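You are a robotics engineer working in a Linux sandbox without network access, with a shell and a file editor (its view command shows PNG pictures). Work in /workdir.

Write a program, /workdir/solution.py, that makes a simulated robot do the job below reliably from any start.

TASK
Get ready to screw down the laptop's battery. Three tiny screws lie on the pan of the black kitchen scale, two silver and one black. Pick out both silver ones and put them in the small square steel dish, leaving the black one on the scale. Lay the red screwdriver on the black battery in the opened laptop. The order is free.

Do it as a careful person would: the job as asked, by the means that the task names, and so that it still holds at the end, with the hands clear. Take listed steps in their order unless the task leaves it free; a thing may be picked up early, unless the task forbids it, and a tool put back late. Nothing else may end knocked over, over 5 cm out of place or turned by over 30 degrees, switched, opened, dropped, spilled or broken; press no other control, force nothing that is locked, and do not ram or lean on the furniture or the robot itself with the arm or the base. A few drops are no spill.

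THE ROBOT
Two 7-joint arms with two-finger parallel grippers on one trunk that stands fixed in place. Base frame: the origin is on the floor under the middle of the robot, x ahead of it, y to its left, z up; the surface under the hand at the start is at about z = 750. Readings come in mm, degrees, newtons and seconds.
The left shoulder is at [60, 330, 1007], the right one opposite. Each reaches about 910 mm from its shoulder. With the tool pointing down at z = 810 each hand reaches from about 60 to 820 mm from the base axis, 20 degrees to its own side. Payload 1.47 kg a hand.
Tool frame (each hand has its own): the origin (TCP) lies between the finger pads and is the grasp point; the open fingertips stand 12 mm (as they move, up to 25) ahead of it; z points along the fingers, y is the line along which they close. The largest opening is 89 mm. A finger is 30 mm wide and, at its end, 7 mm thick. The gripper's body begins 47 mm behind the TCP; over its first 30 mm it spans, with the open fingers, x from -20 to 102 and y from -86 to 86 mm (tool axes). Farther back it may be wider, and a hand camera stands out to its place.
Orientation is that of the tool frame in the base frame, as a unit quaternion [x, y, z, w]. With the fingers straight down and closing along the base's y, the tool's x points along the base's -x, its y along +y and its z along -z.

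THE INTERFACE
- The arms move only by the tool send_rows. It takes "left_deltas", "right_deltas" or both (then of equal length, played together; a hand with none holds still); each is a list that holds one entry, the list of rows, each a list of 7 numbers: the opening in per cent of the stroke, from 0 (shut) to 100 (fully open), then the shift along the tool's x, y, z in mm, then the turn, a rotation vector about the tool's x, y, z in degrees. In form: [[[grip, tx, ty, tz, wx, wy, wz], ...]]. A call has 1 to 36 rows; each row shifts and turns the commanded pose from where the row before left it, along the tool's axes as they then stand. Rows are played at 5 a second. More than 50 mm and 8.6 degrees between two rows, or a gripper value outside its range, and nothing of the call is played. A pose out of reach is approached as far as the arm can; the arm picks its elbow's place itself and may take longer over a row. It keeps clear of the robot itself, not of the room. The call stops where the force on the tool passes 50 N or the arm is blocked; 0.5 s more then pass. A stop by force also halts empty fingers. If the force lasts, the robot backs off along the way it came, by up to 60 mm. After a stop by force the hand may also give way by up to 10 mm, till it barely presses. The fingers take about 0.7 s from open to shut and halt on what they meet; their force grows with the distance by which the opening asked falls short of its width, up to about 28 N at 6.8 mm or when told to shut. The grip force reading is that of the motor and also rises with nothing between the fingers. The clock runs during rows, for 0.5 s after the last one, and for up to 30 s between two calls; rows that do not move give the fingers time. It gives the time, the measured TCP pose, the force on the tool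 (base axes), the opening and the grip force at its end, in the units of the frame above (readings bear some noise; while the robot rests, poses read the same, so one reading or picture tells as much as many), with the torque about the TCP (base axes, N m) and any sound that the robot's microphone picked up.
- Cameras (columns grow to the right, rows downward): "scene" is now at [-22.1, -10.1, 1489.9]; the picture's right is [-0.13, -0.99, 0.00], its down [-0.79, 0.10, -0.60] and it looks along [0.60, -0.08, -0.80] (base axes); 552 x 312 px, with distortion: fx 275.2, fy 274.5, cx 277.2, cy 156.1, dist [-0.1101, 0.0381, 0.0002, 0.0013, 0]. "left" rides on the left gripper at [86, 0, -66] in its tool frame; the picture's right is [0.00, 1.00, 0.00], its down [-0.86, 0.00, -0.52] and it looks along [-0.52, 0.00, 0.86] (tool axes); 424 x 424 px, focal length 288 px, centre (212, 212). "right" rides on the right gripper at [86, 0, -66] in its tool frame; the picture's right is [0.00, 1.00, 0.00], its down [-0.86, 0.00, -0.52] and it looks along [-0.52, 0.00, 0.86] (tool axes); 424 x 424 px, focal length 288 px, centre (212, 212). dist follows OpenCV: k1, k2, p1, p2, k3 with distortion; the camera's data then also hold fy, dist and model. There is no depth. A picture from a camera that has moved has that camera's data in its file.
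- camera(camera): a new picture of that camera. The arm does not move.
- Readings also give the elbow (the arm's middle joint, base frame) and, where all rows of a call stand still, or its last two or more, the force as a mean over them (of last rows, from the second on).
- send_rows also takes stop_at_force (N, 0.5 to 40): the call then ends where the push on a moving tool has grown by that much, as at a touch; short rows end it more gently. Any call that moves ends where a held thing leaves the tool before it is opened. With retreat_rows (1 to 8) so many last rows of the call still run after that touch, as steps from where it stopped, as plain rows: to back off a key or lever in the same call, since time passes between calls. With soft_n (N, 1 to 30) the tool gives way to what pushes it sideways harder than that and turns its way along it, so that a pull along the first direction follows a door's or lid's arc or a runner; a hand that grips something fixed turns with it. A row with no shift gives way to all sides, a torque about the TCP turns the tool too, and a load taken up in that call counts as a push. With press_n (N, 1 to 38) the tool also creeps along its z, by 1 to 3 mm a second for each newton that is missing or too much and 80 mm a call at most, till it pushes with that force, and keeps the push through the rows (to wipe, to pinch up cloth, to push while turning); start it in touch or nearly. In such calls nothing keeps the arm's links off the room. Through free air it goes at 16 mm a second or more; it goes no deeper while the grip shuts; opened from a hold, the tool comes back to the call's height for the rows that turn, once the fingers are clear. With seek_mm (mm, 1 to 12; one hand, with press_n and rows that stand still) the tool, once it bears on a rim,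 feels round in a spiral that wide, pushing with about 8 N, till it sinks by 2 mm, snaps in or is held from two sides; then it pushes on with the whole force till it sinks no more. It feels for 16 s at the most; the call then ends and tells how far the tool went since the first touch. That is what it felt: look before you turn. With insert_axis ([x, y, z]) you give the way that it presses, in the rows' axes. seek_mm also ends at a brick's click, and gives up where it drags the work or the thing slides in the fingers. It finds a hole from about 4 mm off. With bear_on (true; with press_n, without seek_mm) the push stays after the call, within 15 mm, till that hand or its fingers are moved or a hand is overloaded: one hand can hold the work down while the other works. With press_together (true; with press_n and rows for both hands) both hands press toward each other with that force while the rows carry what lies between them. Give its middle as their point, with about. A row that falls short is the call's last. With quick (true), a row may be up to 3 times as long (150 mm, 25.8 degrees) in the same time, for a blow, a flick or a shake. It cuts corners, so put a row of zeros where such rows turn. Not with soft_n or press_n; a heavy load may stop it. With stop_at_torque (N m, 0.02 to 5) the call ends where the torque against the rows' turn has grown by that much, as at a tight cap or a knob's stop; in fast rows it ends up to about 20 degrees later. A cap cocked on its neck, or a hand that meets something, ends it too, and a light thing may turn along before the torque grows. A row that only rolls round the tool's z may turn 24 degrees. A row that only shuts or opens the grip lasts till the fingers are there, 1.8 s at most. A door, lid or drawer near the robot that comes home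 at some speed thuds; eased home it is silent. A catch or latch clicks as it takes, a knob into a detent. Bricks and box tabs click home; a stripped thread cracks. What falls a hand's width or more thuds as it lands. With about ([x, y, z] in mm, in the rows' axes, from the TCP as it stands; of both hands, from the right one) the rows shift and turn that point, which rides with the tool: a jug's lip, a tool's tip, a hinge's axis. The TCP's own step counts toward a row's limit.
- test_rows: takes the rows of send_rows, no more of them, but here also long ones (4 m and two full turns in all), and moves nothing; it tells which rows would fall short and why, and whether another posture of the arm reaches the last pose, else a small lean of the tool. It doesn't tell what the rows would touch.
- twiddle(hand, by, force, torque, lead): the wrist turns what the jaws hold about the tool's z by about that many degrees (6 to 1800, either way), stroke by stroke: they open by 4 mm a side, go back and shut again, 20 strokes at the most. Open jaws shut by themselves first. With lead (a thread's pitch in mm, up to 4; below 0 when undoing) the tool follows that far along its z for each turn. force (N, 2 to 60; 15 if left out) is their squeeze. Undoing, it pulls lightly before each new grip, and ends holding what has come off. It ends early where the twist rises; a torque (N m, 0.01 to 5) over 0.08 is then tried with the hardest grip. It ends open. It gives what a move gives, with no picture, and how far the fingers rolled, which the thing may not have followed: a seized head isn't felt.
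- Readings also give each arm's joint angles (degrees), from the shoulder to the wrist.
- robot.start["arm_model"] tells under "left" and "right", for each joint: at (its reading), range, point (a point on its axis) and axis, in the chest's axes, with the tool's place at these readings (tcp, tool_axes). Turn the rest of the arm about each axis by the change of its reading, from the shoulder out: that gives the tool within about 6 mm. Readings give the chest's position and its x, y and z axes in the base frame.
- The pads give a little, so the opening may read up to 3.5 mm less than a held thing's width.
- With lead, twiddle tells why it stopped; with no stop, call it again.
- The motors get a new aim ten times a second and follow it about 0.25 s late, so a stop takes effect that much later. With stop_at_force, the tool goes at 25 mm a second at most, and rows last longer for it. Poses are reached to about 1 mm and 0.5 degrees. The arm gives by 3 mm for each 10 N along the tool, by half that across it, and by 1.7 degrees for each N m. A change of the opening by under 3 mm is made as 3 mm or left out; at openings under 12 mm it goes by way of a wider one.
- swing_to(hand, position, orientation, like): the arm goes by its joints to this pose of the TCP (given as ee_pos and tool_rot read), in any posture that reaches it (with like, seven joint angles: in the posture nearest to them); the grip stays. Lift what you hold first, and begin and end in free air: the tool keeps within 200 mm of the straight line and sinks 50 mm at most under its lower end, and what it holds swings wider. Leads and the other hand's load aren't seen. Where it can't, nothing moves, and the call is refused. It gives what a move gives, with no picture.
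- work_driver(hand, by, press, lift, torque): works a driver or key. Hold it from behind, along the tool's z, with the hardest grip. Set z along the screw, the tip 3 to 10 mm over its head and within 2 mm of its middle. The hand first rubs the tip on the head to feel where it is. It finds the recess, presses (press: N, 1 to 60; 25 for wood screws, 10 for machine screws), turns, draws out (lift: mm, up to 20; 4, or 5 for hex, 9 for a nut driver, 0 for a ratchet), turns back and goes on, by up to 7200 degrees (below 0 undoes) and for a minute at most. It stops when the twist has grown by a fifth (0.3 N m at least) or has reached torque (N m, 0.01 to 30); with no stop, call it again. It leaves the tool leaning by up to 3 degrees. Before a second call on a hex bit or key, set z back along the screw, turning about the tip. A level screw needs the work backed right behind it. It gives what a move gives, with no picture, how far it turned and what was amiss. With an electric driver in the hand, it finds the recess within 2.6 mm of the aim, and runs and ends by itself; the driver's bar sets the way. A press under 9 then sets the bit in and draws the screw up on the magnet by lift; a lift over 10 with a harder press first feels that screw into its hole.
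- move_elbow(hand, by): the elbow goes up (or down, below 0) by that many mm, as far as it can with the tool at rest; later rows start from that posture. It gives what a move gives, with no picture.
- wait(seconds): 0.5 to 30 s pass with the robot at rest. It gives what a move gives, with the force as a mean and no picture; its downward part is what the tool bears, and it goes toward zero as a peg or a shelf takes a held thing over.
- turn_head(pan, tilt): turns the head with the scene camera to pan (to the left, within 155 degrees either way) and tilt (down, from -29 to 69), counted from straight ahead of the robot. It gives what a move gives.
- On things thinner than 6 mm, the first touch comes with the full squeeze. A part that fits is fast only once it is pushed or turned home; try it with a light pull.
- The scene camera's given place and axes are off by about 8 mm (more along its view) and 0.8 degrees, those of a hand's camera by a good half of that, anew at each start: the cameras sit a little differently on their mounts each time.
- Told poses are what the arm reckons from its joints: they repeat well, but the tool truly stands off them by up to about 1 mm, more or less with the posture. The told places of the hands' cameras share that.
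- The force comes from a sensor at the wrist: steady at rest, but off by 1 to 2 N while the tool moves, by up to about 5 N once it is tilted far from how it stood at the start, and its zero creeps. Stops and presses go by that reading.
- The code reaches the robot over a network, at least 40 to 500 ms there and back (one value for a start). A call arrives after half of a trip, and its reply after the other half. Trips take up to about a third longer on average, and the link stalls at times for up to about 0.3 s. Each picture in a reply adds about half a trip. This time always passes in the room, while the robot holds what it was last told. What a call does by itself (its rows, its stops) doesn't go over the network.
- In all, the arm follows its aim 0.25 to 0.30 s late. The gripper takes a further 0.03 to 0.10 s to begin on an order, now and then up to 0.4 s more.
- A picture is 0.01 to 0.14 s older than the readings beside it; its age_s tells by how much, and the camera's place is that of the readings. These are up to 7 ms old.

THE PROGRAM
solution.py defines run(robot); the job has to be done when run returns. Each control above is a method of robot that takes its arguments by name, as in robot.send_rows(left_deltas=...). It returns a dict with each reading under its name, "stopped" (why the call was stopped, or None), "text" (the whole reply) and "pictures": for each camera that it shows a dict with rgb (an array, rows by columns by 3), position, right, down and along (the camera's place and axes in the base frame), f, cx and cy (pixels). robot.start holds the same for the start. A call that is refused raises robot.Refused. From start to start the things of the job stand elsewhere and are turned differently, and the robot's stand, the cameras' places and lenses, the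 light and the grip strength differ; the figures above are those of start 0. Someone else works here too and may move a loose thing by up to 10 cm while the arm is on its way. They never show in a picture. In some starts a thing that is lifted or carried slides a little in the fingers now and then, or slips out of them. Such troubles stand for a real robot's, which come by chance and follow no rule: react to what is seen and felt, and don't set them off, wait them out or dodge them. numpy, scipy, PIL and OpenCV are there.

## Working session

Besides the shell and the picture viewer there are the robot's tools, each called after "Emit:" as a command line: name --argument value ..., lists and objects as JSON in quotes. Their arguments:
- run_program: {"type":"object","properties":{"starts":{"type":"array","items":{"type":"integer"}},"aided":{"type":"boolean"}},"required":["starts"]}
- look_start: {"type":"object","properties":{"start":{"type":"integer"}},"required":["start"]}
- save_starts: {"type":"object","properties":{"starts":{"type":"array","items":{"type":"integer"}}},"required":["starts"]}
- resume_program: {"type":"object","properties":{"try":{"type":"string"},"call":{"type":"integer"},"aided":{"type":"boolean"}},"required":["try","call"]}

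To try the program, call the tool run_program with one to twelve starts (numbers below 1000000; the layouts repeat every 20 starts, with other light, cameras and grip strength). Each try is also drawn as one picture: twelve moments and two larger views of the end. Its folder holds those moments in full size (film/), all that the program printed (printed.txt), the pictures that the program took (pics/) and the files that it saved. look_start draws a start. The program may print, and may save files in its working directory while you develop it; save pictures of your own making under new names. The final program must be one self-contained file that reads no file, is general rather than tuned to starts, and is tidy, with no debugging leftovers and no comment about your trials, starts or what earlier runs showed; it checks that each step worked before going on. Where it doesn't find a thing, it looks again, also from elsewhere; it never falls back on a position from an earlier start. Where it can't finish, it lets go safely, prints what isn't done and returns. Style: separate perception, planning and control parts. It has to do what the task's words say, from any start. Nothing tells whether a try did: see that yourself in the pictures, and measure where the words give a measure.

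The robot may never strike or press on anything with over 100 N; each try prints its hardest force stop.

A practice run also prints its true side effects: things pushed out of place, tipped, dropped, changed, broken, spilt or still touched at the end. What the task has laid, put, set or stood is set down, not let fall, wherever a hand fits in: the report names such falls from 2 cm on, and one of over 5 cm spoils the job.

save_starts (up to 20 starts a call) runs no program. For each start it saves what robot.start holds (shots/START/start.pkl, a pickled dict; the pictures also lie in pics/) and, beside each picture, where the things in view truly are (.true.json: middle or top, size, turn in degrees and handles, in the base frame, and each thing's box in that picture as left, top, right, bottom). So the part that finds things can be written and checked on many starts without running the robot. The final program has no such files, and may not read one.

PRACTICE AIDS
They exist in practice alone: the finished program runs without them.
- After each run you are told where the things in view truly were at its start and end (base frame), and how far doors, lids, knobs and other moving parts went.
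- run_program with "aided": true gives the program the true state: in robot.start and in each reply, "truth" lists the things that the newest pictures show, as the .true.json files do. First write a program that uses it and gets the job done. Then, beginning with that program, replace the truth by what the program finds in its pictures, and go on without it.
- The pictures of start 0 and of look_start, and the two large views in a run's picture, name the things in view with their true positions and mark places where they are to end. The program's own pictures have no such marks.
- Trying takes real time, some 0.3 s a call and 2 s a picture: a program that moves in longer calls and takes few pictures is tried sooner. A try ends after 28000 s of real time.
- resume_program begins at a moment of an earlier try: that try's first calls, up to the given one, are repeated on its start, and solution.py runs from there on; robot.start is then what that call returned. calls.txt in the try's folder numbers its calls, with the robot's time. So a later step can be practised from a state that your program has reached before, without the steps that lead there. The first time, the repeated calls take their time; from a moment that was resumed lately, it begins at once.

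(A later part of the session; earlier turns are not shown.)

```bash
cd /workdir; ls runs/004_start2; grep -v "^left_\|^right_\|^chest\|^head" runs/004_start2/printed.txt | sed -e "s/: the force on the tool changed.*//" -e "s/'left_ee_pos.*//" | cut -c1-250 | head -110
```

```text
calls.txt
film
film.png
log.pkl
pics
printed.txt
solution.py
right t 1.4 pos [429.9, -260.3, 1050.3] err [-0.1 -0.3  0.3] [ 0.2 -0.1 -0.1] F [0.1, 0.0, 0.1] w 88.9 0.2 None
left t 2.6 pos [470.3, 200.6, 1049.4] err [ 0.3  0.6 -0.6] [0.  0.1 0. ] F [0.2, 0.0, -0.1] w 88.9 0.0 None
survey [('steel scr', [552.0, -148.0, 765.0], 164.0), ('red preci', [725.0, 174.0, 762.0], -94.0), ('kitchen s', [530.0, 0.0, 759.0], -90.0)]
survey [('steel scr', [552.0, -148.0, 765.0], 164.0), ('red preci', [725.0, 174.0, 762.0], -94.0), ('kitchen s', [530.0, 0.0, 759.0], -90.0)]
survey [('steel scr', [552.0, -148.0, 765.0], 164.0), ('red preci', [725.0, 174.0, 762.0], -94.0), ('kitchen s', [530.0, 0.0, 759.0], -90.0)]
left t 5.5 pos [685.6, 154.1, 930.3] err [0.6 0.1 0.3] [-0.2  0.2 -0.2] F [0.3, 0.1, -0.2] w 88.9 0.1 None
lcal [('battery s', [575.0, 56.0, 771.0], -176.0), ('steel scr', [552.0, -148.0, 765.0], 164.0), ('red preci', [725.0, 174.0, 762.0], -94.0), ('kitchen s', [530.0, 0.0, 759.0], -90.0)]
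left t 8.1 pos [685.2, 153.7, 930.3] err [ 0.2 -0.3  0.3] [0.1 0.  0.2] F [0.1, 0.2, -0.2] w 88.9 0.1 None
lcal [('steel scr', [552.0, -148.0, 765.0], 164.0), ('red preci', [725.0, 174.0, 762.0], -94.0), ('kitchen s', [530.0, 0.0, 759.0], -90.0)]
left t 10.9 pos [684.8, 154.1, 930.0] err [-0.2  0.1  0. ] [0.  0.2 0. ] F [0.2, 0.2, -0.2] w 88.9 0.1 None
lcal [('battery s', [575.0, 56.0, 771.0], -176.0), ('steel scr', [552.0, -148.0, 765.0], 164.0), ('red preci', [725.0, 174.0, 762.0], -94.0), ('kitchen s', [530.0, 0.0, 759.0], -90.0)]
.1
left joints allow a turn about the tool's z of: [120.0, -250.0]
left t 12.4 pos [724.9, 174.4, 859.3] err [-0.1  0.4 -0.7] [-0.1 -0.1 -0.2] F [-0.1, 0.3, -0.2] w 88.9 0.0 None
drv_high [('steel scr', [552.0, -148.0, 765.0], 164.0), ('red preci', [725.0, 174.0, 762.0], -94.0)]
left t 14.2 pos [723.5, 156.2, 809.6] err [-0.2  0.2 -0.4] [-0.1  0.2 -0.1] F [0.2, 0.1, -0.1] w 36.9 0.1 None
drv_hover [('steel scr', [552.0, -148.0, 765.0], 164.0), ('red preci', [725.0, 174.0, 762.0], -94.0), ('kitchen s', [530.0, 0.0, 759.0], -90.0)]
left t 17.1 pos [724.2, 156.4, 784.1] err [0.5 0.4 5.1] [-0.1  0.2 -0.1] F [-0.1, 0.4, 0.5] w 36.9 0.1 stopped in row 11 (left hand)
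drv_low [('steel scr', [552.0, -148.0, 765.0], 164.0), ('red preci', [725.0, 174.0, 762.0], -94.0), ('kitchen s', [530.0, 0.0, 759.0], -90.0)]
left t 19.1 pos [724.3, 156.3, 784.4] err [ 0.1 -0.1  0.3] [0. 0. 0.] F [0.4, 0.1, 0.9] w 21.3 24.3 None
left t 20.5 pos [723.6, 156.1, 819.3] err [-0.6 -0.3  0.2] [0. 0. 0.] F [0.1, 0.2, -0.7] w 21.3 23.4 None
drv_held [('steel scr', [552.0, -148.0, 765.0], 164.0), ('red preci', [725.0, 174.0, 796.0], -94.0), ('kitchen s', [530.0, 0.0, 759.0], -90.0)]
0 left hand would fall short: row 2, 3, 4 (row 2: the arm is stretched; short by 22.0 mm and 0.0 degrees; no clear posture reaches the last pose from here) {'stopped': None, 'left hand would fall short': 'row 2, 3, 4 (row 2: the arm is stretched; sho
5 left hand would fall short: row 2, 3, 4 (row 2: the arm is stretched; short by 10.0 mm and 0.0 degrees; no clear posture reaches the last pose from here; it does with the tool turned by [-2.0, -30.0, 0.0] degrees about the base axes) {'stopped': No
10 left hand would fall short: row 3, 4 (row 3: the arm is stretched; short by 21.0 mm and 2.0 degrees; no clear posture reaches the last pose from here; it does with the tool turned by [-2.0, -30.0, 0.0] degrees about the base axes) {'stopped': None
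15 left hand would fall short: row 4 (row 4: the arm is stretched; short by 19.0 mm and 2.0 degrees; no clear posture reaches the last pose from here; it does with the tool turned by [-2.0, -30.0, 0.0] degrees about the base axes) {'stopped': None, '
20 every row is in reach {'stopped': None, 'every row is in reach': '', 'truth': [{'name': 'steel screw dish', 'centre': [552.0, -148.0, 765.0], 'size': [75.0, 75.0, 30.0], 'yaw': 164.0, 'tilt': 0, 'foot_top_z': [750.0, 780.0]}, {'name': 'red precisi
25 every row is in reach {'stopped': None, 'every row is in reach': '', 'truth': [{'name': 'steel screw dish', 'centre': [552.0, -148.0, 765.0], 'size': [75.0, 75.0, 30.0], 'yaw': 164.0, 'tilt': 0, 'foot_top_z': [750.0, 780.0]}, {'name': 'red precisi
30 every row is in reach {'stopped': None, 'every row is in reach': '', 'truth': [{'name': 'steel screw dish', 'centre': [552.0, -148.0, 765.0], 'size': [75.0, 75.0, 30.0], 'yaw': 164.0, 'tilt': 0, 'foot_top_z': [750.0, 780.0]}, {'name': 'red precisi
left t 23.5 pos [797.0, 52.1, 815.4] err [-0.4  0.6 -0.4] [ 0.1 -0.2  0.1] F [1.3, -0.9, -0.3] w 21.3 24.2 None
drv_over [('steel scr', [552.0, -148.0, 765.0], 164.0), ('red preci', [807.0, 68.0, 795.0], -94.0), ('battery s', [750.0, 15.0, 763.0], -94.0)]
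left t 26.2 pos [798.2, 51.6, 799.5] err [ 0.8  0.1 13.7] [ 0.  -0.1  0.1] F [1.0, -0.9, 0.4] w 21.3 23.6 stopped in row 10 (left hand)
left t 27.0 pos [798.0, 51.5, 799.9] err [-0.2 -0.1 -0.6] [ 0.2 -0.   0. ] F [0.9, -1.0, -0.4] w 21.3 24.1 None
left t 28.9 pos [797.9, 51.5, 800.1] err [-0.3 -0.1 -0.4] [ 0.2 -0.   0. ] F [0.9, -1.0, 0.0] w 32.5 0.1 None
drv_rel [('steel scr', [552.0, -148.0, 765.0], 164.0), ('red preci', [812.0, 68.0, 777.0], -94.0), ('battery s', [750.0, 15.0, 763.0], -94.0)]
left t 30.5 pos [775.1, 53.3, 855.8] err [-0.7  0.1 -0.3] [ 0.2 -0.   0. ] F [0.7, -0.8, 0.6] w 32.5 0.2 None
drv_rel [('steel scr', [552.0, -148.0, 765.0], 164.0), ('red preci', [812.0, 68.0, 777.0], -94.0), ('battery s', [750.0, 15.0, 763.0], -94.0)]
left t 33.9 pos [673.2, 80.4, 929.6] err [-0.5 -0.6 -0.4] [ 0.  -0.1 -0.1] F [0.0, -0.2, -0.3] w 88.9 0.0 None
drv_check [('battery s', [575.0, 56.0, 771.0], -176.0), ('steel scr', [552.0, -148.0, 765.0], 164.0), ('red preci', [812.0, 68.0, 777.0], -94.0), ('kitchen s', [530.0, 0.0, 759.0], -90.0)]
left t 36.8 pos [398.4, 349.5, 1049.6] err [-1.6 -0.5 -0.4] [-0.1 -0.3  0. ] F [0.1, -0.1, 0.0] w 88.9 0.0 None
right t 39.5 pos [530.9, 0.5, 891.1] err [0.9 0.5 1.1] [ 0.2 -0.2  0.1] F [-0.5, 0.3, 0.3] w 88.9 0.0 None
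ring [('battery s', [575.0, 56.0, 771.0], -176.0), ('steel scr', [552.0, -148.0, 765.0], 164.0), ('battery s', [477.0, -2.0, 771.0], 158.0), ('red preci', [812.0, 68.0, 777.0], -94.0), ('odd black', [508.0, 0.0, 771.0], -90.0), ('kitchen s', [530.0, 
right t 42.1 pos [530.8, -0.1, 891.1] err [ 0.8 -0.1  1.1] [-0.  -0.3  0. ] F [-0.3, 0.4, -0.2] w 88.9 0.1 None
ring [('battery s', [575.0, 56.0, 771.0], -176.0), ('steel scr', [552.0, -148.0, 765.0], 164.0), ('battery s', [477.0, -2.0, 771.0], 158.0), ('red preci', [812.0, 68.0, 777.0], -94.0), ('odd black', [508.0, 0.0, 771.0], -90.0), ('kitchen s', [530.0, 
right t 44.6 pos [530.6, 0.3, 891.0] err [0.6 0.3 1. ] [ 0.  -0.2 -0. ] F [-0.1, 0.2, 0.0] w 88.9 0.0 None
ring [('battery s', [575.0, 56.0, 771.0], -176.0), ('steel scr', [552.0, -148.0, 765.0], 164.0), ('battery s', [477.0, -2.0, 771.0], 158.0), ('red preci', [812.0, 68.0, 777.0], -94.0), ('odd black', [508.0, 0.0, 771.0], -90.0), ('kitchen s', [530.0, 
right t 47.2 pos [530.0, 0.0, 891.1] err [0.  0.  1.1] [ 0.  -0.1 -0.1] F [-0.3, 0.0, -0.1] w 88.9 0.1 None
ring [('battery s', [575.0, 56.0, 771.0], -176.0), ('steel scr', [552.0, -148.0, 765.0], 164.0), ('red preci', [812.0, 68.0, 777.0], -94.0), ('odd black', [508.0, 0.0, 771.0], -90.0), ('kitchen s', [530.0, 0.0, 759.0], -90.0)]
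right t 49.7 pos [530.7, 0.2, 891.0] err [0.7 0.2 1. ] [ 0.1 -0.  -0.2] F [-0.1, 0.2, -0.1] w 88.9 0.1 None
ring [('battery s', [575.0, 56.0, 771.0], -176.0), ('steel scr', [552.0, -148.0, 765.0], 164.0), ('red preci', [812.0, 68.0, 777.0], -94.0), ('odd black', [508.0, 0.0, 771.0], -90.0), ('kitchen s', [530.0, 0.0, 759.0], -90.0)]
right t 52.2 pos [530.4, 0.4, 890.9] err [0.4 0.4 0.9] [ 0.  0. -0.] F [-0.2, 0.1, 0.1] w 88.9 0.1 None
ring [('battery s', [575.0, 56.0, 771.0], -176.0), ('steel scr', [552.0, -148.0, 765.0], 164.0), ('battery s', [477.0, -2.0, 771.0], 158.0), ('red preci', [812.0, 68.0, 777.0], -94.0), ('odd black', [508.0, 0.0, 771.0], -90.0), ('kitchen s', [530.0, 
1
right joints allow a turn about the tool's z of: [50.0, -320.0]
right t 55.0 pos [530.6, 0.6, 851.1] err [0.6 0.6 1.1] [0.2 0.  0.1] F [0.0, 0.2, 0.0] w 88.9 0.2 None
ringlow [('battery s', [575.0, 56.0, 771.0], -176.0), ('steel scr', [552.0, -148.0, 765.0], 164.0), ('battery s', [477.0, -2.0, 771.0], 158.0), ('red preci', [812.0, 68.0, 777.0], -94.0), ('odd black', [508.0, 0.0, 771.0], -90.0), ('kitchen s', [530.
right t 58.3 pos [530.6, 0.1, 851.3] err [0.6 0.1 1.3] [ 0.2 -0.3  0.2] F [0.1, 0.2, 0.1] w 88.9 0.0 None
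ringlow [('battery s', [575.0, 56.0, 771.0], -176.0), ('steel scr', [552.0, -148.0, 765.0], 164.0), ('battery s', [477.0, -2.0, 771.0], 158.0), ('red preci', [812.0, 68.0, 777.0], -94.0), ('odd black', [508.0, 0.0, 771.0], -90.0), ('kitchen s', [530.
right t 61.7 pos [530.9, -0.2, 851.2] err [ 0.9 -0.2  1.2] [0.1 0.  0.1] F [0.0, 0.1, 0.1] w 88.9 0.1 None
ringlow [('battery s', [575.0, 56.0, 771.0], -176.0), ('steel scr', [552.0, -148.0, 765.0], 164.0), ('battery s', [477.0, -2.0, 771.0], 158.0), ('red preci', [812.0, 68.0, 777.0], -94.0), ('odd black', [508.0, 0.0, 771.0], -90.0), ('kitchen s', [530.
right t 63.6 pos [580.4, 59.1, 821.9] err [ -8.7 -11.    6.9] [ 0.  -0.1 -6.9] F [-0.3, 0.1, -0.2] w 88.9 0.1 None
close0 [('battery s', [575.0, 56.0, 771.0], -176.0), ('steel scr', [552.0, -148.0, 765.0], 164.0), ('red preci', [812.0, 68.0, 777.0], -94.0), ('kitchen s', [530.0, 0.0, 759.0], -90.0), ('odd black', [508.0, 0.0, 771.0], -90.0)]
right t 67.8 pos [567.4, 27.5, 821.9] err [-12.8  -9.2   6.9] [ 0.  -0.3 -7.1] F [-0.1, 0.0, 0.1] w 88.9 0.1 None
close0 [('battery s', [575.0, 56.0, 771.0], -176.0), ('steel scr', [552.0, -148.0, 765.0], 164.0), ('battery s', [477.0, -2.0, 771.0], 158.0), ('red preci', [812.0, 68.0, 777.0], -94.0), ('kitchen s', [530.0, 0.0, 759.0], -90.0), ('odd black', [508.0
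right t 72.0 pos [546.6, 54.9, 822.0] err [-9.1 -6.3  7. ] [ 0.2 -0.  -7.3] F [-0.2, 0.0, -0.2] w 88.9 0.0 None
close0 [('battery s', [575.0, 56.0, 771.0], -176.0), ('steel scr', [552.0, -148.0, 765.0], 164.0), ('red preci', [812.0, 68.0, 777.0], -94.0), ('kitchen s', [530.0, 0.0, 759.0], -90.0), ('odd black', [508.0, 0.0, 771.0], -90.0)]
right t 75.1 pos [546.9, 54.4, 822.1] err [-8.8 -6.8  7.1] [ 0.6 -0.1 -7.2] F [-0.3, 0.0, -0.2] w 88.9 0.0 None
right t 78.9 pos [564.3, 46.9, 810.3] err [-10.7  -9.1   7.3] [ 0.3  0.  -7.2] F [-0.3, 0.0, -0.1] w 21.6 0.1 None
hover0 [('battery s', [575.0, 56.0, 771.0], -176.0), ('steel scr', [552.0, -148.0, 765.0], 164.0), ('battery s', [477.0, -2.0, 771.0], 158.0), ('red preci', [812.0, 68.0, 777.0], -94.0), ('kitchen s', [530.0, 0.0, 759.0], -90.0), ('odd black', [508.0
right t 79.9 pos [564.3, 46.9, 810.3] err [-10.7  -9.1   7.3] [ 0.3  0.  -7.2] F [-0.4, 0.1, -0.1] w 21.6 0.0 None
right t 82.1 pos [565.2, 46.7, 797.6] err [-9.8 -9.3 12.6] [ 0.3  0.  -7.2] F [0.0, 0.1, 0.5] w 21.6 0.1 stopped in row 8 (right hand)
right t 83.1 pos [565.1, 46.5, 798.8] err [-0.1 -0.2  0.2] [0. 0. 0.] F [-0.3, 0.0, 0.2] w 21.6 0.1 None
right t 84.9 pos [565.1, 46.5, 798.8] err [-0.1 -0.2  0.2] [0. 0. 0.] F [-0.2, -0.1, 0.2] w 0.0 19.4 None
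right t 86.1 pos [564.9, 46.4, 821.3] err [-0.3 -0.3  0.7] [-0.  -0.1 -0. ] F [-0.1, -0.2, -0.3] w 0.0 19.4 None
right t 88.5 pos [581.8, -148.3, 821.3] err [-0.2 -0.3  0.7] [-0.2 -0.1  0.1] F [-0.4, 0.2, -0.5] w 0.0 19.3 None
dish_look [('battery s', [575.0, 56.0, 771.0], -176.0), ('steel scr', [484.0, -178.0, 765.0], 165.0), ('red preci', [812.0, 68.0, 777.0], -94.0), ('kitchen s', [530.0, 0.0, 759.0], -90.0)]
right t 90.5 pos [483.8, -186.1, 821.1] err [-0.2 -0.1  0.5] [-0.2 -0.2 -0. ] F [0.0, 0.0, 0.1] w 0.0 19.3 None
dish_hover [('battery s', [575.0, 56.0, 771.0], -176.0), ('steel scr', [484.0, -178.0, 765.0], 165.0), ('red preci', [812.0, 68.0, 777.0], -94.0), ('kitchen s', [530.0, 0.0, 759.0], -90.0)]
right t 92.0 pos [483.4, -185.6, 790.5] err [-0.6  0.4  0.5] [-0.2 -0.1 -0. ] F [-0.1, -0.1, 0.1] w 0.0 19.3 None
right t 94.2 pos [483.6, -185.5, 778.6] err [-0.4  0.5  8.6] [-0.2 -0.1 -0. ] F [-0.2, 0.1, 0.4] w 0.0 19.8 stopped in row 8 (right hand)
right t 95.2 pos [483.3, -186.5, 779.6] err [-0.3 -1.   0. ] [0. 0. 0.] F [0.0, 0.0, -0.1] w 0.0 19.7 None
dish_in [('battery s', [575.0, 56.0, 771.0], -176.0), ('steel scr', [484.0, -178.0, 765.0], 165.0), ('red preci', [812.0, 68.0, 777.0], -94.0), ('kitchen s', [530.0, 0.0, 759.0], -90.0)]
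right t 97.2 pos [483.4, -186.5, 779.6] err [-0.2 -1.   0. ] [0. 0. 0.] F [0.0, 0.2, -0.1] w 14.0 0.1 None
right t 98.6 pos [483.7, -185.8, 829.7] err [ 0.1 -0.3  0.1] [ 0.1 -0.1  0.1] F [-0.2, 0.2, -0.3] w 14.0 0.1 None
right t 99.8 pos [524.6, -178.3, 829.5] err [ 0.6 -0.3 -0.5] [ 0.2 -0.1  0.1] F [-0.1, 0.0, 0.0] w 88.4 0.1 None
dish_check0 [('battery s', [575.0, 56.0, 771.0], -176.0), ('steel scr', [484.0, -178.0, 765.0], 165.0), ('red preci', [812.0, 68.0, 777.0], -94.0), ('kitchen s', [530.0, 0.0, 759.0], -90.0)]
right t 103.2 pos [484.1, -218.8, 830.0] err [ 0.1 -0.8  0. ] [ 0.  -0.2  0.2] F [0.0, 0.1, -0.1] w 88.4 0.1 None
dish_check0 [('battery s', [575.0, 56.0, 771.0], -176.0), ('steel scr', [484.0, -178.0, 765.0], 165.0), ('red preci', [812.0, 68.0, 777.0], -94.0), ('kitchen s', [530.0, 0.0, 759.0], -90.0)]
right t 107.5 pos [490.9, 11.9, 815.2] err [-0.2 -0.2  0.2] [-0.   0.1  0. ] F [-0.2, 0.0, 0.0] w 88.4 0.1 None
close1 [('battery s', [575.0, 56.0, 771.0], -176.0), ('steel scr', [484.0, -178.0, 765.0], 165.0), ('battery s', [477.0, -2.0, 771.0], 158.0), ('red preci', [812.0, 68.0, 777.0], -94.0), ('odd black', [508.0, 0.0, 771.0], -90.0), ('kitchen s', [530.0
right t 111.7 pos [481.9, -22.2, 815.2] err [-0.3 -0.9  0.2] [-0.1  0.1 -0. ] F [0.0, -0.1, 0.0] w 88.4 0.1 None
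close1 [('battery s', [575.0, 56.0, 771.0], -176.0), ('steel scr', [484.0, -178.0, 765.0], 165.0), ('battery s', [477.0, -2.0, 771.0], 158.0), ('red preci', [812.0, 68.0, 777.0], -94.0), ('odd black', [508.0, 0.0, 771.0], -90.0), ('kitchen s', [530.0
right t 115.8 pos [457.3, 2.4, 814.6] err [-0.4 -0.8 -0.4] [-0.1  0.1  0.1] F [0.1, -0.2, -0.1] w 88.4 0.0 None
close1 [('battery s', [575.0, 56.0, 771.0], -176.0), ('steel scr', [484.0, -178.0, 765.0], 165.0), ('battery s', [477.0, -2.0, 771.0], 158.0), ('red preci', [812.0, 68.0, 777.0], -94.0), ('odd black', [508.0, 0.0, 771.0], -90.0), ('kitchen s', [530.0
right t 118.9 pos [457.6, 2.6, 815.1] err [-0.1 -0.6  0.1] [0.3 0.2 0.3] F [-0.1, 0.0, 0.0] w 88.4 0.1 None
right t 122.8 pos [476.9, -2.3, 803.0] err [-0.1 -0.3  0. ] [-0.1  0.1  0. ] F [0.1, 0.2, 0.1] w 21.3 0.0 None
hover1 [('battery s', [575.0, 56.0, 771.0], -176.0), ('steel scr', [484.0, -178.0, 765.0], 165.0), ('battery s', [477.0, -2.0, 771.0], 158.0), ('red preci', [812.0, 68.0, 777.0], -94.0), ('odd black', [508.0, 0.0, 771.0], -90.0), ('kitchen s', [530.0
right t 123.7 pos [476.9, -2.3, 803.0] err [-0.1 -0.3  0. ] [-0.1  0.1  0. ] F [0.0, 0.2, 0.0] w 21.3 0.0 None
right t 125.8 pos [476.9, -2.7, 793.1] err [-0.1 -0.7  8.1] [-0.1  0.1  0. ] F [-0.1, -0.1, 0.8] w 21.3 0.0 stopped in row 7 (right hand)
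right t 126.8 pos [476.8, -2.8, 794.2] err [-0.1 -0.1  0.1] [0. 0. 0.] F [-0.1, 0.1, 0.1] w 21.3 0.0 None
right t 128.6 pos [476.8, -2.8, 794.2] err [-0.1 -0.1  0.1] [0. 0. 0.] F [0.0, 0.2, 0.1] w 4.4 22.1 None
right t 129.8 pos [476.5, -3.1, 816.1] err [-0.4 -0.4  0. ] [0. 0. 0.] F [-0.1, 0.3, -0.1] w 4.4 22.1 None
right t 132.2 pos [513.8, -178.0, 816.0] err [-0.2  0.  -0.1] [ 0.1 -0.  -0. ] F [-0.3, 0.2, 0.0] w 4.4 22.3 None
dish_look [('battery s', [575.0, 56.0, 771.0], -176.0), ('steel scr', [484.0, -178.0, 765.0], 165.0), ('battery s', [514.0, -179.0, 792.0], 158.0), ('red preci', [812.0, 68.0, 777.0], -94.0), ('kitchen s', [530.0, 0.0, 759.0], -90.0)]
right t 133.6 pos [484.3, -170.0, 816.1] err [0.3 0.  0. ] [ 0.1 -0.1  0. ] F [-0.1, -0.1, -0.1] w 4.4 21.7 None
dish_hover [('battery s', [575.0, 56.0, 771.0], -176.0), ('steel scr', [484.0, -178.0, 765.0], 165.0), ('battery s', [484.0, -171.0, 792.0], 158.0), ('red preci', [812.0, 68.0, 777.0], -94.0), ('kitchen s', [530.0, 0.0, 759.0], -90.0)]
right t 134.9 pos [484.0, -170.0, 789.5] err [ 0.   0.  -0.5] [ 0.1 -0.1  0. ] F [-0.2, -0.3, 0.1] w 4.4 22.8 None
right t 136.8 pos [483.4, -169.9, 780.3] err [-0.6  0.1 10.3] [ 0.1 -0.  -0. ] F [0.0, 0.2, 0.3] w 4.4 21.9 stopped in row 7 (right hand)
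right t 137.8 pos [483.6, -169.9, 781.3] err [0.2 0.  0. ] [ 0.  -0.1  0. ] F [-0.1, 0.0, 0.1] w 4.4 21.9 None
dish_in [('battery s', [575.0, 56.0, 771.0], -176.0), ('steel scr', [484.0, -178.0, 765.0], 165.0), ('battery s', [483.0, -170.0, 758.0], 158.0), ('red preci', [812.0, 68.0, 777.0], -94.0), ('kitchen s', [530.0, 0.0, 759.0], -90.0)]
```

```bash
cd /workdir; cat > lg.py <<'E'
import pickle,glob,numpy as np,sys
from PIL import Image, ImageDraw
def load(run): return pickle.load(open(run+'/log.pkl','rb'))
def sheet(items,out,cols=4,scale=1.0):
    ims=[Image.fromarray(np.clip(a,0,255).astype(np.uint8)).convert('RGB') for a,_ in items]
    w=int(max(i.width for i in ims)*scale); h=int(max(i.height for i in ims)*scale)
    W=Image.new('RGB',(w*min(cols,len(ims)),h*((len(ims)+cols-1)//cols)))
    for k,(i,(_,t)) in enumerate(zip(ims,items)):
        i=i.resize((int(i.width*scale),int(i.height*scale)),Image.BICUBIC)
        ImageDraw.Draw(i).text((2,2),str(t),fill=(255,255,0))
        W.paste(i,(w*(k%cols),h*(k//cols)))
    W.save(out)
if __name__=='__main__':
    L=load(sys.argv[1]); tags=sys.argv[4:]
    sheet([(e['pic']['rgb'],f"{i} {e['tag']}") for i,e in enumerate(L) if any(e['tag'].startswith(t) for t in tags)],'pics/a.png',int(sys.argv[2]),float(sys.argv[3]))
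E
python3 lg.py runs/004_start2 4 1 lcal drv; grep "^left t" runs/004_start1/printed.txt | sed -n 6,9p | cut -c1-140; sed -n 40,52p runs/004_start2/calls.txt
```

```text
left t 20.1 pos [673.3, 156.4, 810.4] err [-0.4  0.4  0.4] [0.1 0.2 0.1] F [-0.3, -0.4, 0.2] w 37.7 0.1 None
left t 23.8 pos [673.7, 156.3, 784.4] err [-0.   0.3  5.4] [0.1 0.1 0.1] F [-0.1, 0.1, 0.7] w 37.7 0.1 stopped in row 11 (left hand): the fo
left t 26.6 pos [673.8, 156.2, 784.8] err [ 0.1 -0.1  0.4] [0. 0. 0.] F [0.3, -0.3, 1.2] w 21.1 21.8 None
left t 28.4 pos [673.1, 156.5, 818.8] err [-0.6  0.2 -0.6] [ 0.   0.2 -0.1] F [-0.2, -0.1, -0.4] w 21.1 22.1 None
40 39.6 s camera
41 42.1 s send_rows
42 42.2 s camera
43 44.6 s send_rows
44 44.7 s camera
45 47.2 s send_rows
46 47.3 s camera
47 49.7 s send_rows
48 49.8 s camera
49 52.2 s send_rows
50 52.3 s camera
51 55.0 s send_rows
52 55.1 s camera
```

View /workdir/pics/a.png

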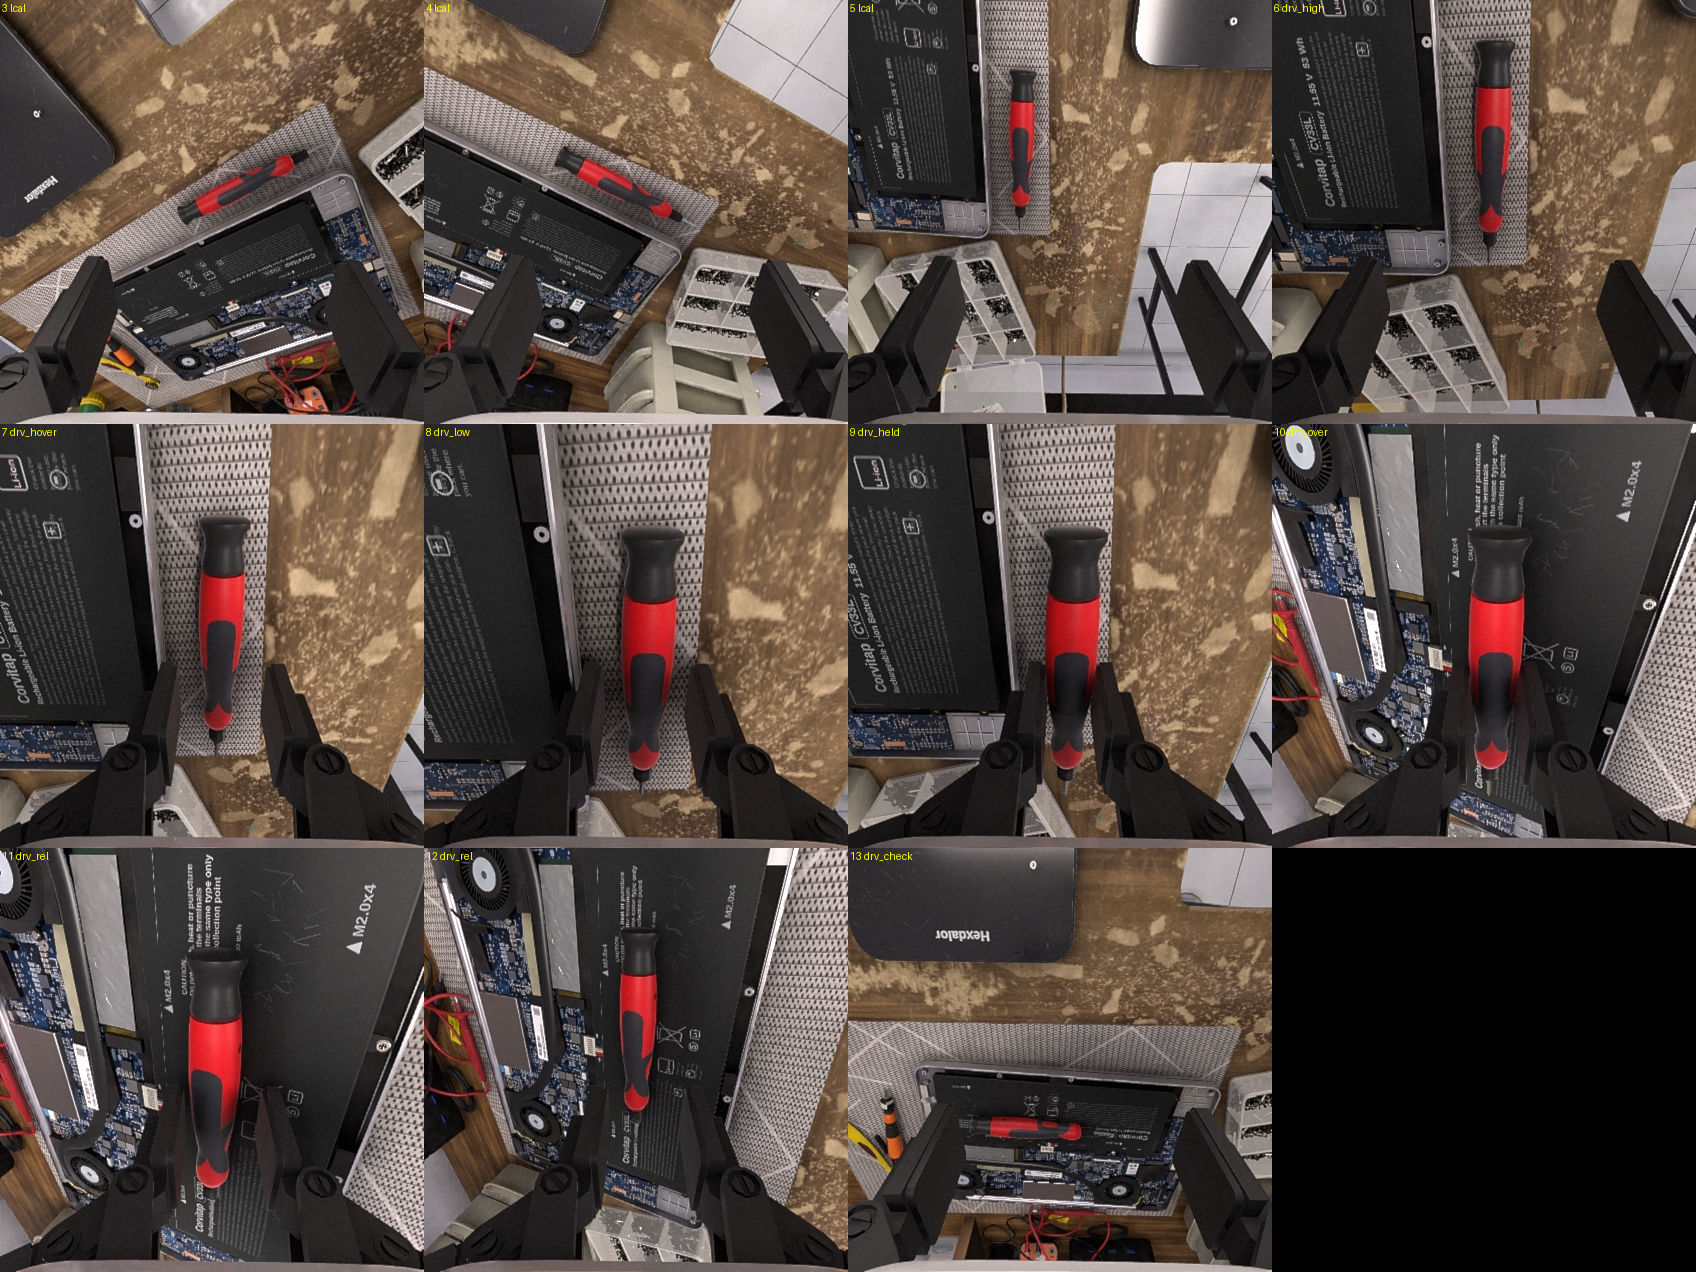

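```bash
cd /workdir; python3 - <<'E'
from lg import *
L=load('runs/004_start1')
it=[(e['pic']['rgb'],f"{i} {e['tag']}") for i,e in enumerate(L) if e['tag'] in('ring','ringlow','close0','hover0','close1','hover1','dish_look','dish_in','dish_check1')]
print(len(it))
sheet(it[:20],'pics/a.png',5,0.8)
E
```

```text
23
```

View /workdir/pics/a.png

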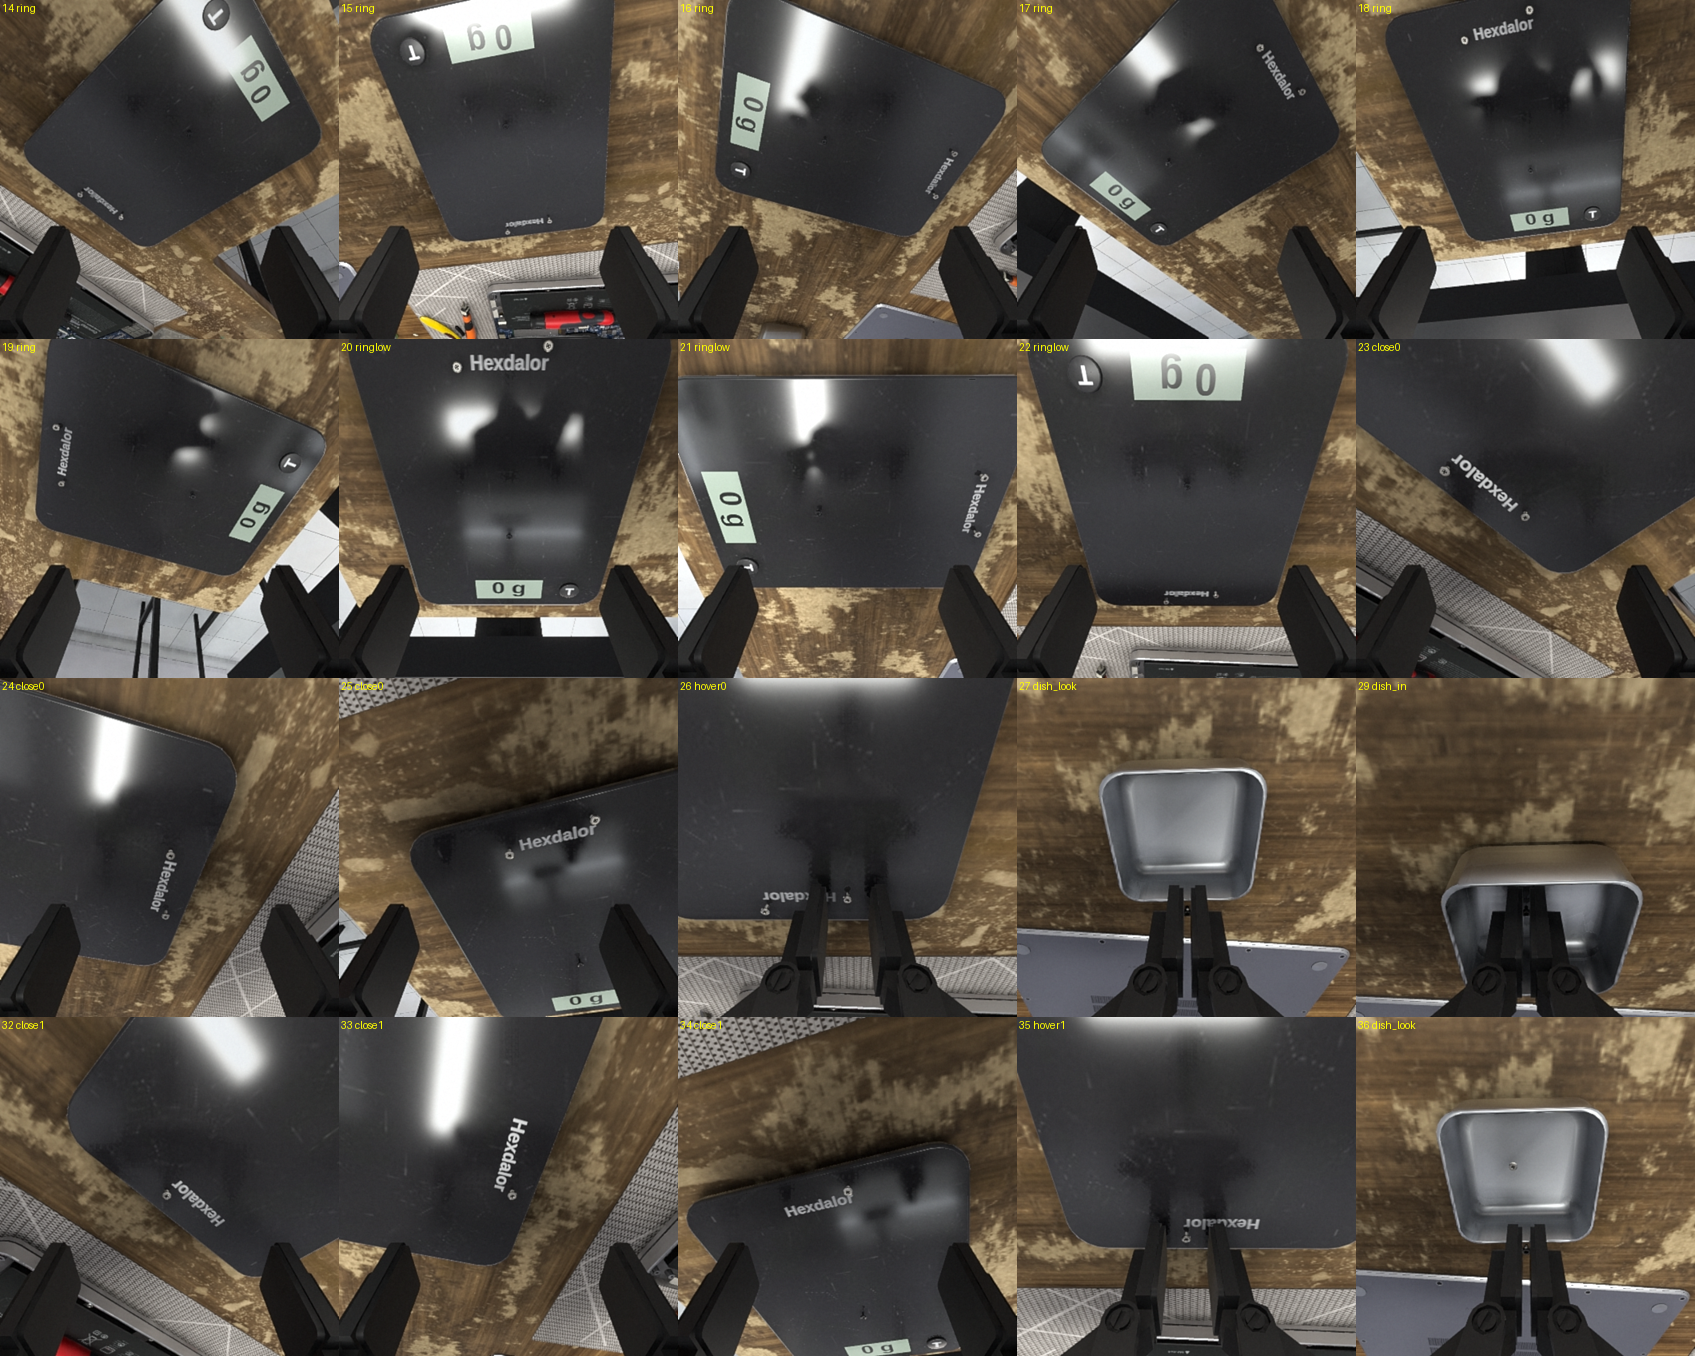

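```bash
cd /workdir; cat > ctl0.py <<'E'
import numpy as np
from scipy.spatial.transform import Rotation as Rot

STROKE=89.0
def heading(yaw): return np.array([np.cos(np.radians(yaw)), np.sin(np.radians(yaw)), 0.0])
def tool_rotation(yaw, lean=0.0):
    return Rot.from_euler('ZX', [yaw, -lean], degrees=True) * Rot.from_quat([0, 1, 0, 0])

class Arm:
    def __init__(self, robot, hand):
        self.robot, self.hand, self.reading = robot, hand, robot.start
        self.grip, self.yaw = 100.0, 0.0
        self._note(robot.start)
    def _note(self, reply):
        self.pos = np.array(reply[self.hand + '_ee_pos'], float)
        self.rot = Rot.from_quat(reply[self.hand + '_tool_rot'])
        self.width = reply[self.hand + '_gripper_width']
        yaw, roll, _ = (self.rot * tool_rotation(0).inv()).as_euler('ZXY', degrees=True)
        self.yaw += (yaw - self.yaw + 180) % 360 - 180
        self.lean = -roll
        self.stopped = reply['stopped']
    def _rows(self, pos, yaw, lean, step):
        turn = np.hypot(yaw - self.yaw, lean - self.lean)
        n = max(1, int(np.ceil(max(np.linalg.norm(pos - self.pos) / step, turn / 7.5))))
        rows, rot = [], self.rot
        for t in np.arange(1, n + 1) / n:
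            nxt = tool_rotation(self.yaw + t * (yaw - self.yaw), self.lean + t * (lean - self.lean))
            rows.append([self.grip, *rot.inv().apply((pos - self.pos) / n), *(rot.inv() * nxt).as_rotvec(degrees=True)])
            rot = nxt
        return [[float(v) for v in row] for row in rows]
    def _send(self, rows, **options):
        for i in range(0, len(rows), 36):
            self._note(self.robot.send_rows(**{self.hand + '_deltas': [rows[i:i + 36]]}, **options))
            if self.stopped: break
    def _still(self, n): return [[self.grip, 0, 0, 0, 0, 0, 0]] * n
    def move(self, pos, yaw=None, lean=0.0, opening=None, step=40, within=3.0):
        pos = np.array(pos, float); yaw = self.yaw if yaw is None else yaw
        if opening is not None: self.grip = 100 * opening / STROKE
        for _ in range(3):
            self._send(self._rows(pos, yaw, lean, step) + self._still(1))
            if self.stopped: return False
            if np.linalg.norm(pos - self.pos) < within and abs(yaw - self.yaw) < 1.5: return True
        return False
    def shift(self, delta, step=10, **options):
        n = max(1, int(np.ceil(np.linalg.norm(delta) / step)))
        self._send([[self.grip, *map(float, self.rot.inv().apply(delta) / n), 0, 0, 0]] * n, **options)
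    def open(self, opening):
        self.grip = 100 * opening / STROKE
        self._send(self._still(4))
E
cat > wrap.py <<'E'


# ---- development wrapper ----
import pickle as _pickle
class _Logged:
    def __init__(self, robot):
        self._r = robot; self.start = robot.start; self.Refused = robot.Refused
        self.log = [dict(call='start', args={}, reply=robot.start, tag='start')]; self.tag = ''
    def __getattr__(self, name):
        def call(**k):
            r = getattr(self._r, name)(**k)
            import inspect
            where = '<'.join(f.function for f in inspect.stack()[1:7] if not f.function.startswith('_') and f.function not in ('run', 'exec'))
            self.log.append(dict(call=name, args=k, reply=r, tag=self.tag or where))
            return r
        return call
_run = run
def run(robot):
    robot = _Logged(robot)
    try: _run(robot)
    finally: _pickle.dump(robot.log, open('log.pkl', 'wb'))
E
cat > collect2.py <<'E'

def run(robot):
    T={t['name']:t for t in robot.start['truth']}
    S=[]
    def snap(cam,tag):
        robot.tag=tag
        r=robot.camera(camera=cam); robot.tag=''
        T.update({t['name']:t for t in r['truth']})
        S[:]=[np.array(t['centre']) for t in r['truth'] if t['name']=='battery screw']
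    C=lambda n: np.array(T[n]['centre'])
    R=Arm(robot,'right'); L=Arm(robot,'left')
    R.move([430,-230,1050],0); L.move([470,200,1050],0)
    snap('left','survey'); snap('right','survey'); snap('scene','survey')
    R.move([430,-230,1000],-60); snap('right','survey2')
    L.move([470,200,1000],60); snap('left','survey2')
    R.move([430,-230,950],-120); snap('right','survey3')
    L.move([470,200,950],120); snap('left','survey3')
    R.move([400,-330,1000],0)
    D='red precision screwdriver'
    b=C('fitted laptop battery')
    L.move([b[0]-130,b[1]+10,940],0); snap('left','battery')
    for attempt in range(3):
        d=C(D); yaw=T[D]['yaw']%180; u=heading(yaw)
        L.move([d[0],d[1],860],yaw,opening=89); snap('left','drv_high')
        d=C(D); yaw=T[D]['yaw']%180; u=heading(yaw); g=d-18*u
        L.move([g[0],g[1],812],yaw,opening=31,within=1); snap('left','drv_hover')
        if np.linalg.norm(C(D)-d)>3: continue
        L.shift([0,0,-34],step=3,stop_at_force=3)
        if L.stopped: L.shift([0,0,1])
        L.open(0)
        L.shift([0,0,35]); snap('left','drv_held')
        if L.width<15: continue
        b=C('fitted laptop battery')-18*heading(86)+(-10,0,0)
        lean={705:0,755:10,805:20}[int(T['fitted laptop battery']['centre'][0]/5+.5)*5]
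        r=tool_rotation(86,lean)
        p=np.array([b[0],b[1],795.])-r.apply([0,0,17])
        L.move(p,86,lean,step=20); snap('left','drv_over')
        if L.width<15: L.shift([0,0,60]); snap('left','drv_lost'); continue
        L.shift([0,0,-30],step=2,stop_at_force=3)
        L.shift([0,0,1])
        L.open(30); snap('left','drv_rel')
        L.shift(-r.apply([0,0,60]),step=15)
        L.move([b[0]-120,b[1]+30,940],0,opening=89); snap('left','drv_check')
        break
    L.move([400,350,1050],0)
    s=C('kitchen scale'); seen=[]
    for yaw in (10,-80,-170,-260):
        R.move([s[0],s[1],880],yaw); snap('right','ring')
        for q in S:
            if all(np.linalg.norm(q-x)>4 for x in seen) and q[0]<s[0]+130: seen.append(q)
    for k,q in enumerate(seen[:2]):
        for yaw in (-240,-120,0):
            R.move([*(q+15*heading(yaw))[:2],815],yaw,opening=89); snap('right',f'close{k}')
        for attempt in range(3):
            R.move([*q[:2],804],0,opening=22,within=1); snap('right',f'hover{k}')
            q2=min(S,key=lambda c:np.linalg.norm(c-q)) if S else q
            if np.linalg.norm(q2-q)>2:
                q=q2; R.move([*q[:2],804],0,opening=22,within=1); snap('right',f'hover{k}')
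            R.shift([0,0,-40],step=2,stop_at_force=2)
            R.shift([0,0,1]); R.open(0)
            R.move([*R.pos[:2],816],step=8)
            dish=C('steel screw dish')
            if R.width>1:
                R.move([dish[0]+35,dish[1],816],step=25); snap('right','dish_look')
            dish=C('steel screw dish')
            if R.width>1:
                R.move([dish[0],dish[1]+(k-.5)*20,816],step=25); snap('right','dish_hover')
            if R.width>1: break
            R.open(89); p=R.pos.copy()
            for yaw in (-240,-120,0):
                R.move([*p[:2],850],yaw); snap('right','lost')
            q=min(S,key=lambda c:np.linalg.norm(c-p)) if S else q
        R.shift([0,0,-25])
        R.shift([0,0,-25],step=2,stop_at_force=2)
        R.shift([0,0,1]); R.open(14)
        R.shift([0,0,50],step=15)
    dish=C('steel screw dish')
    for yaw in (0,-120,-240):
        R.move([*(dish+35*heading(yaw))[:2],830],yaw,opening=89); snap('right','dish_check')
    s=C('kitchen scale')
    for yaw in (-260,-170,-80,10):
        R.move([s[0],s[1],880],yaw); snap('right','ring_end')
    R.move([430,-260,1000],0)
E
cat ctl0.py collect2.py wrap.py > solution.py
cat > events.py <<'E'
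import pickle,sys,numpy as np,re
def events(run,verbose=False):
    L=pickle.load(open(run+'/log.pkl','rb'))
    print('==',run,len(L))
    last={}
    for i,e in enumerate(L):
        r=e['reply']
        if e['call']=='test_rows': continue
        st=r.get('stopped')
        extra=[l for l in r['text'].split('\n') if not re.match(r'(time|left_|right_|chest|head|taken|left joints|right joints)',l)]
        extra=[l for l in extra if 'changed by as much' not in l]
        if extra: print('  ',i,e['tag'][:30],extra, r.get('left_ee_pos'),r.get('right_ee_pos'))
        for t in r.get('truth',[]):
            n=t['name']
            if n in ('steel screw dish','kitchen scale','odd black screw','fitted laptop battery') or (n=='red precision screwdriver' and r.get('left_gripper_width',99)>25):
                if n in last and np.linalg.norm(np.subtract(t['centre'],last[n]))>3 and t['centre'][2]<775: print('  ',i,'MOVED',n,last[n],t['centre'],t['yaw'],'hands',r.get('left_ee_pos'),r.get('right_ee_pos'))
                last[n]=t['centre']
if __name__=='__main__':
    for r in sys.argv[1:]: events(r)
E
```

```text
(no output)
```

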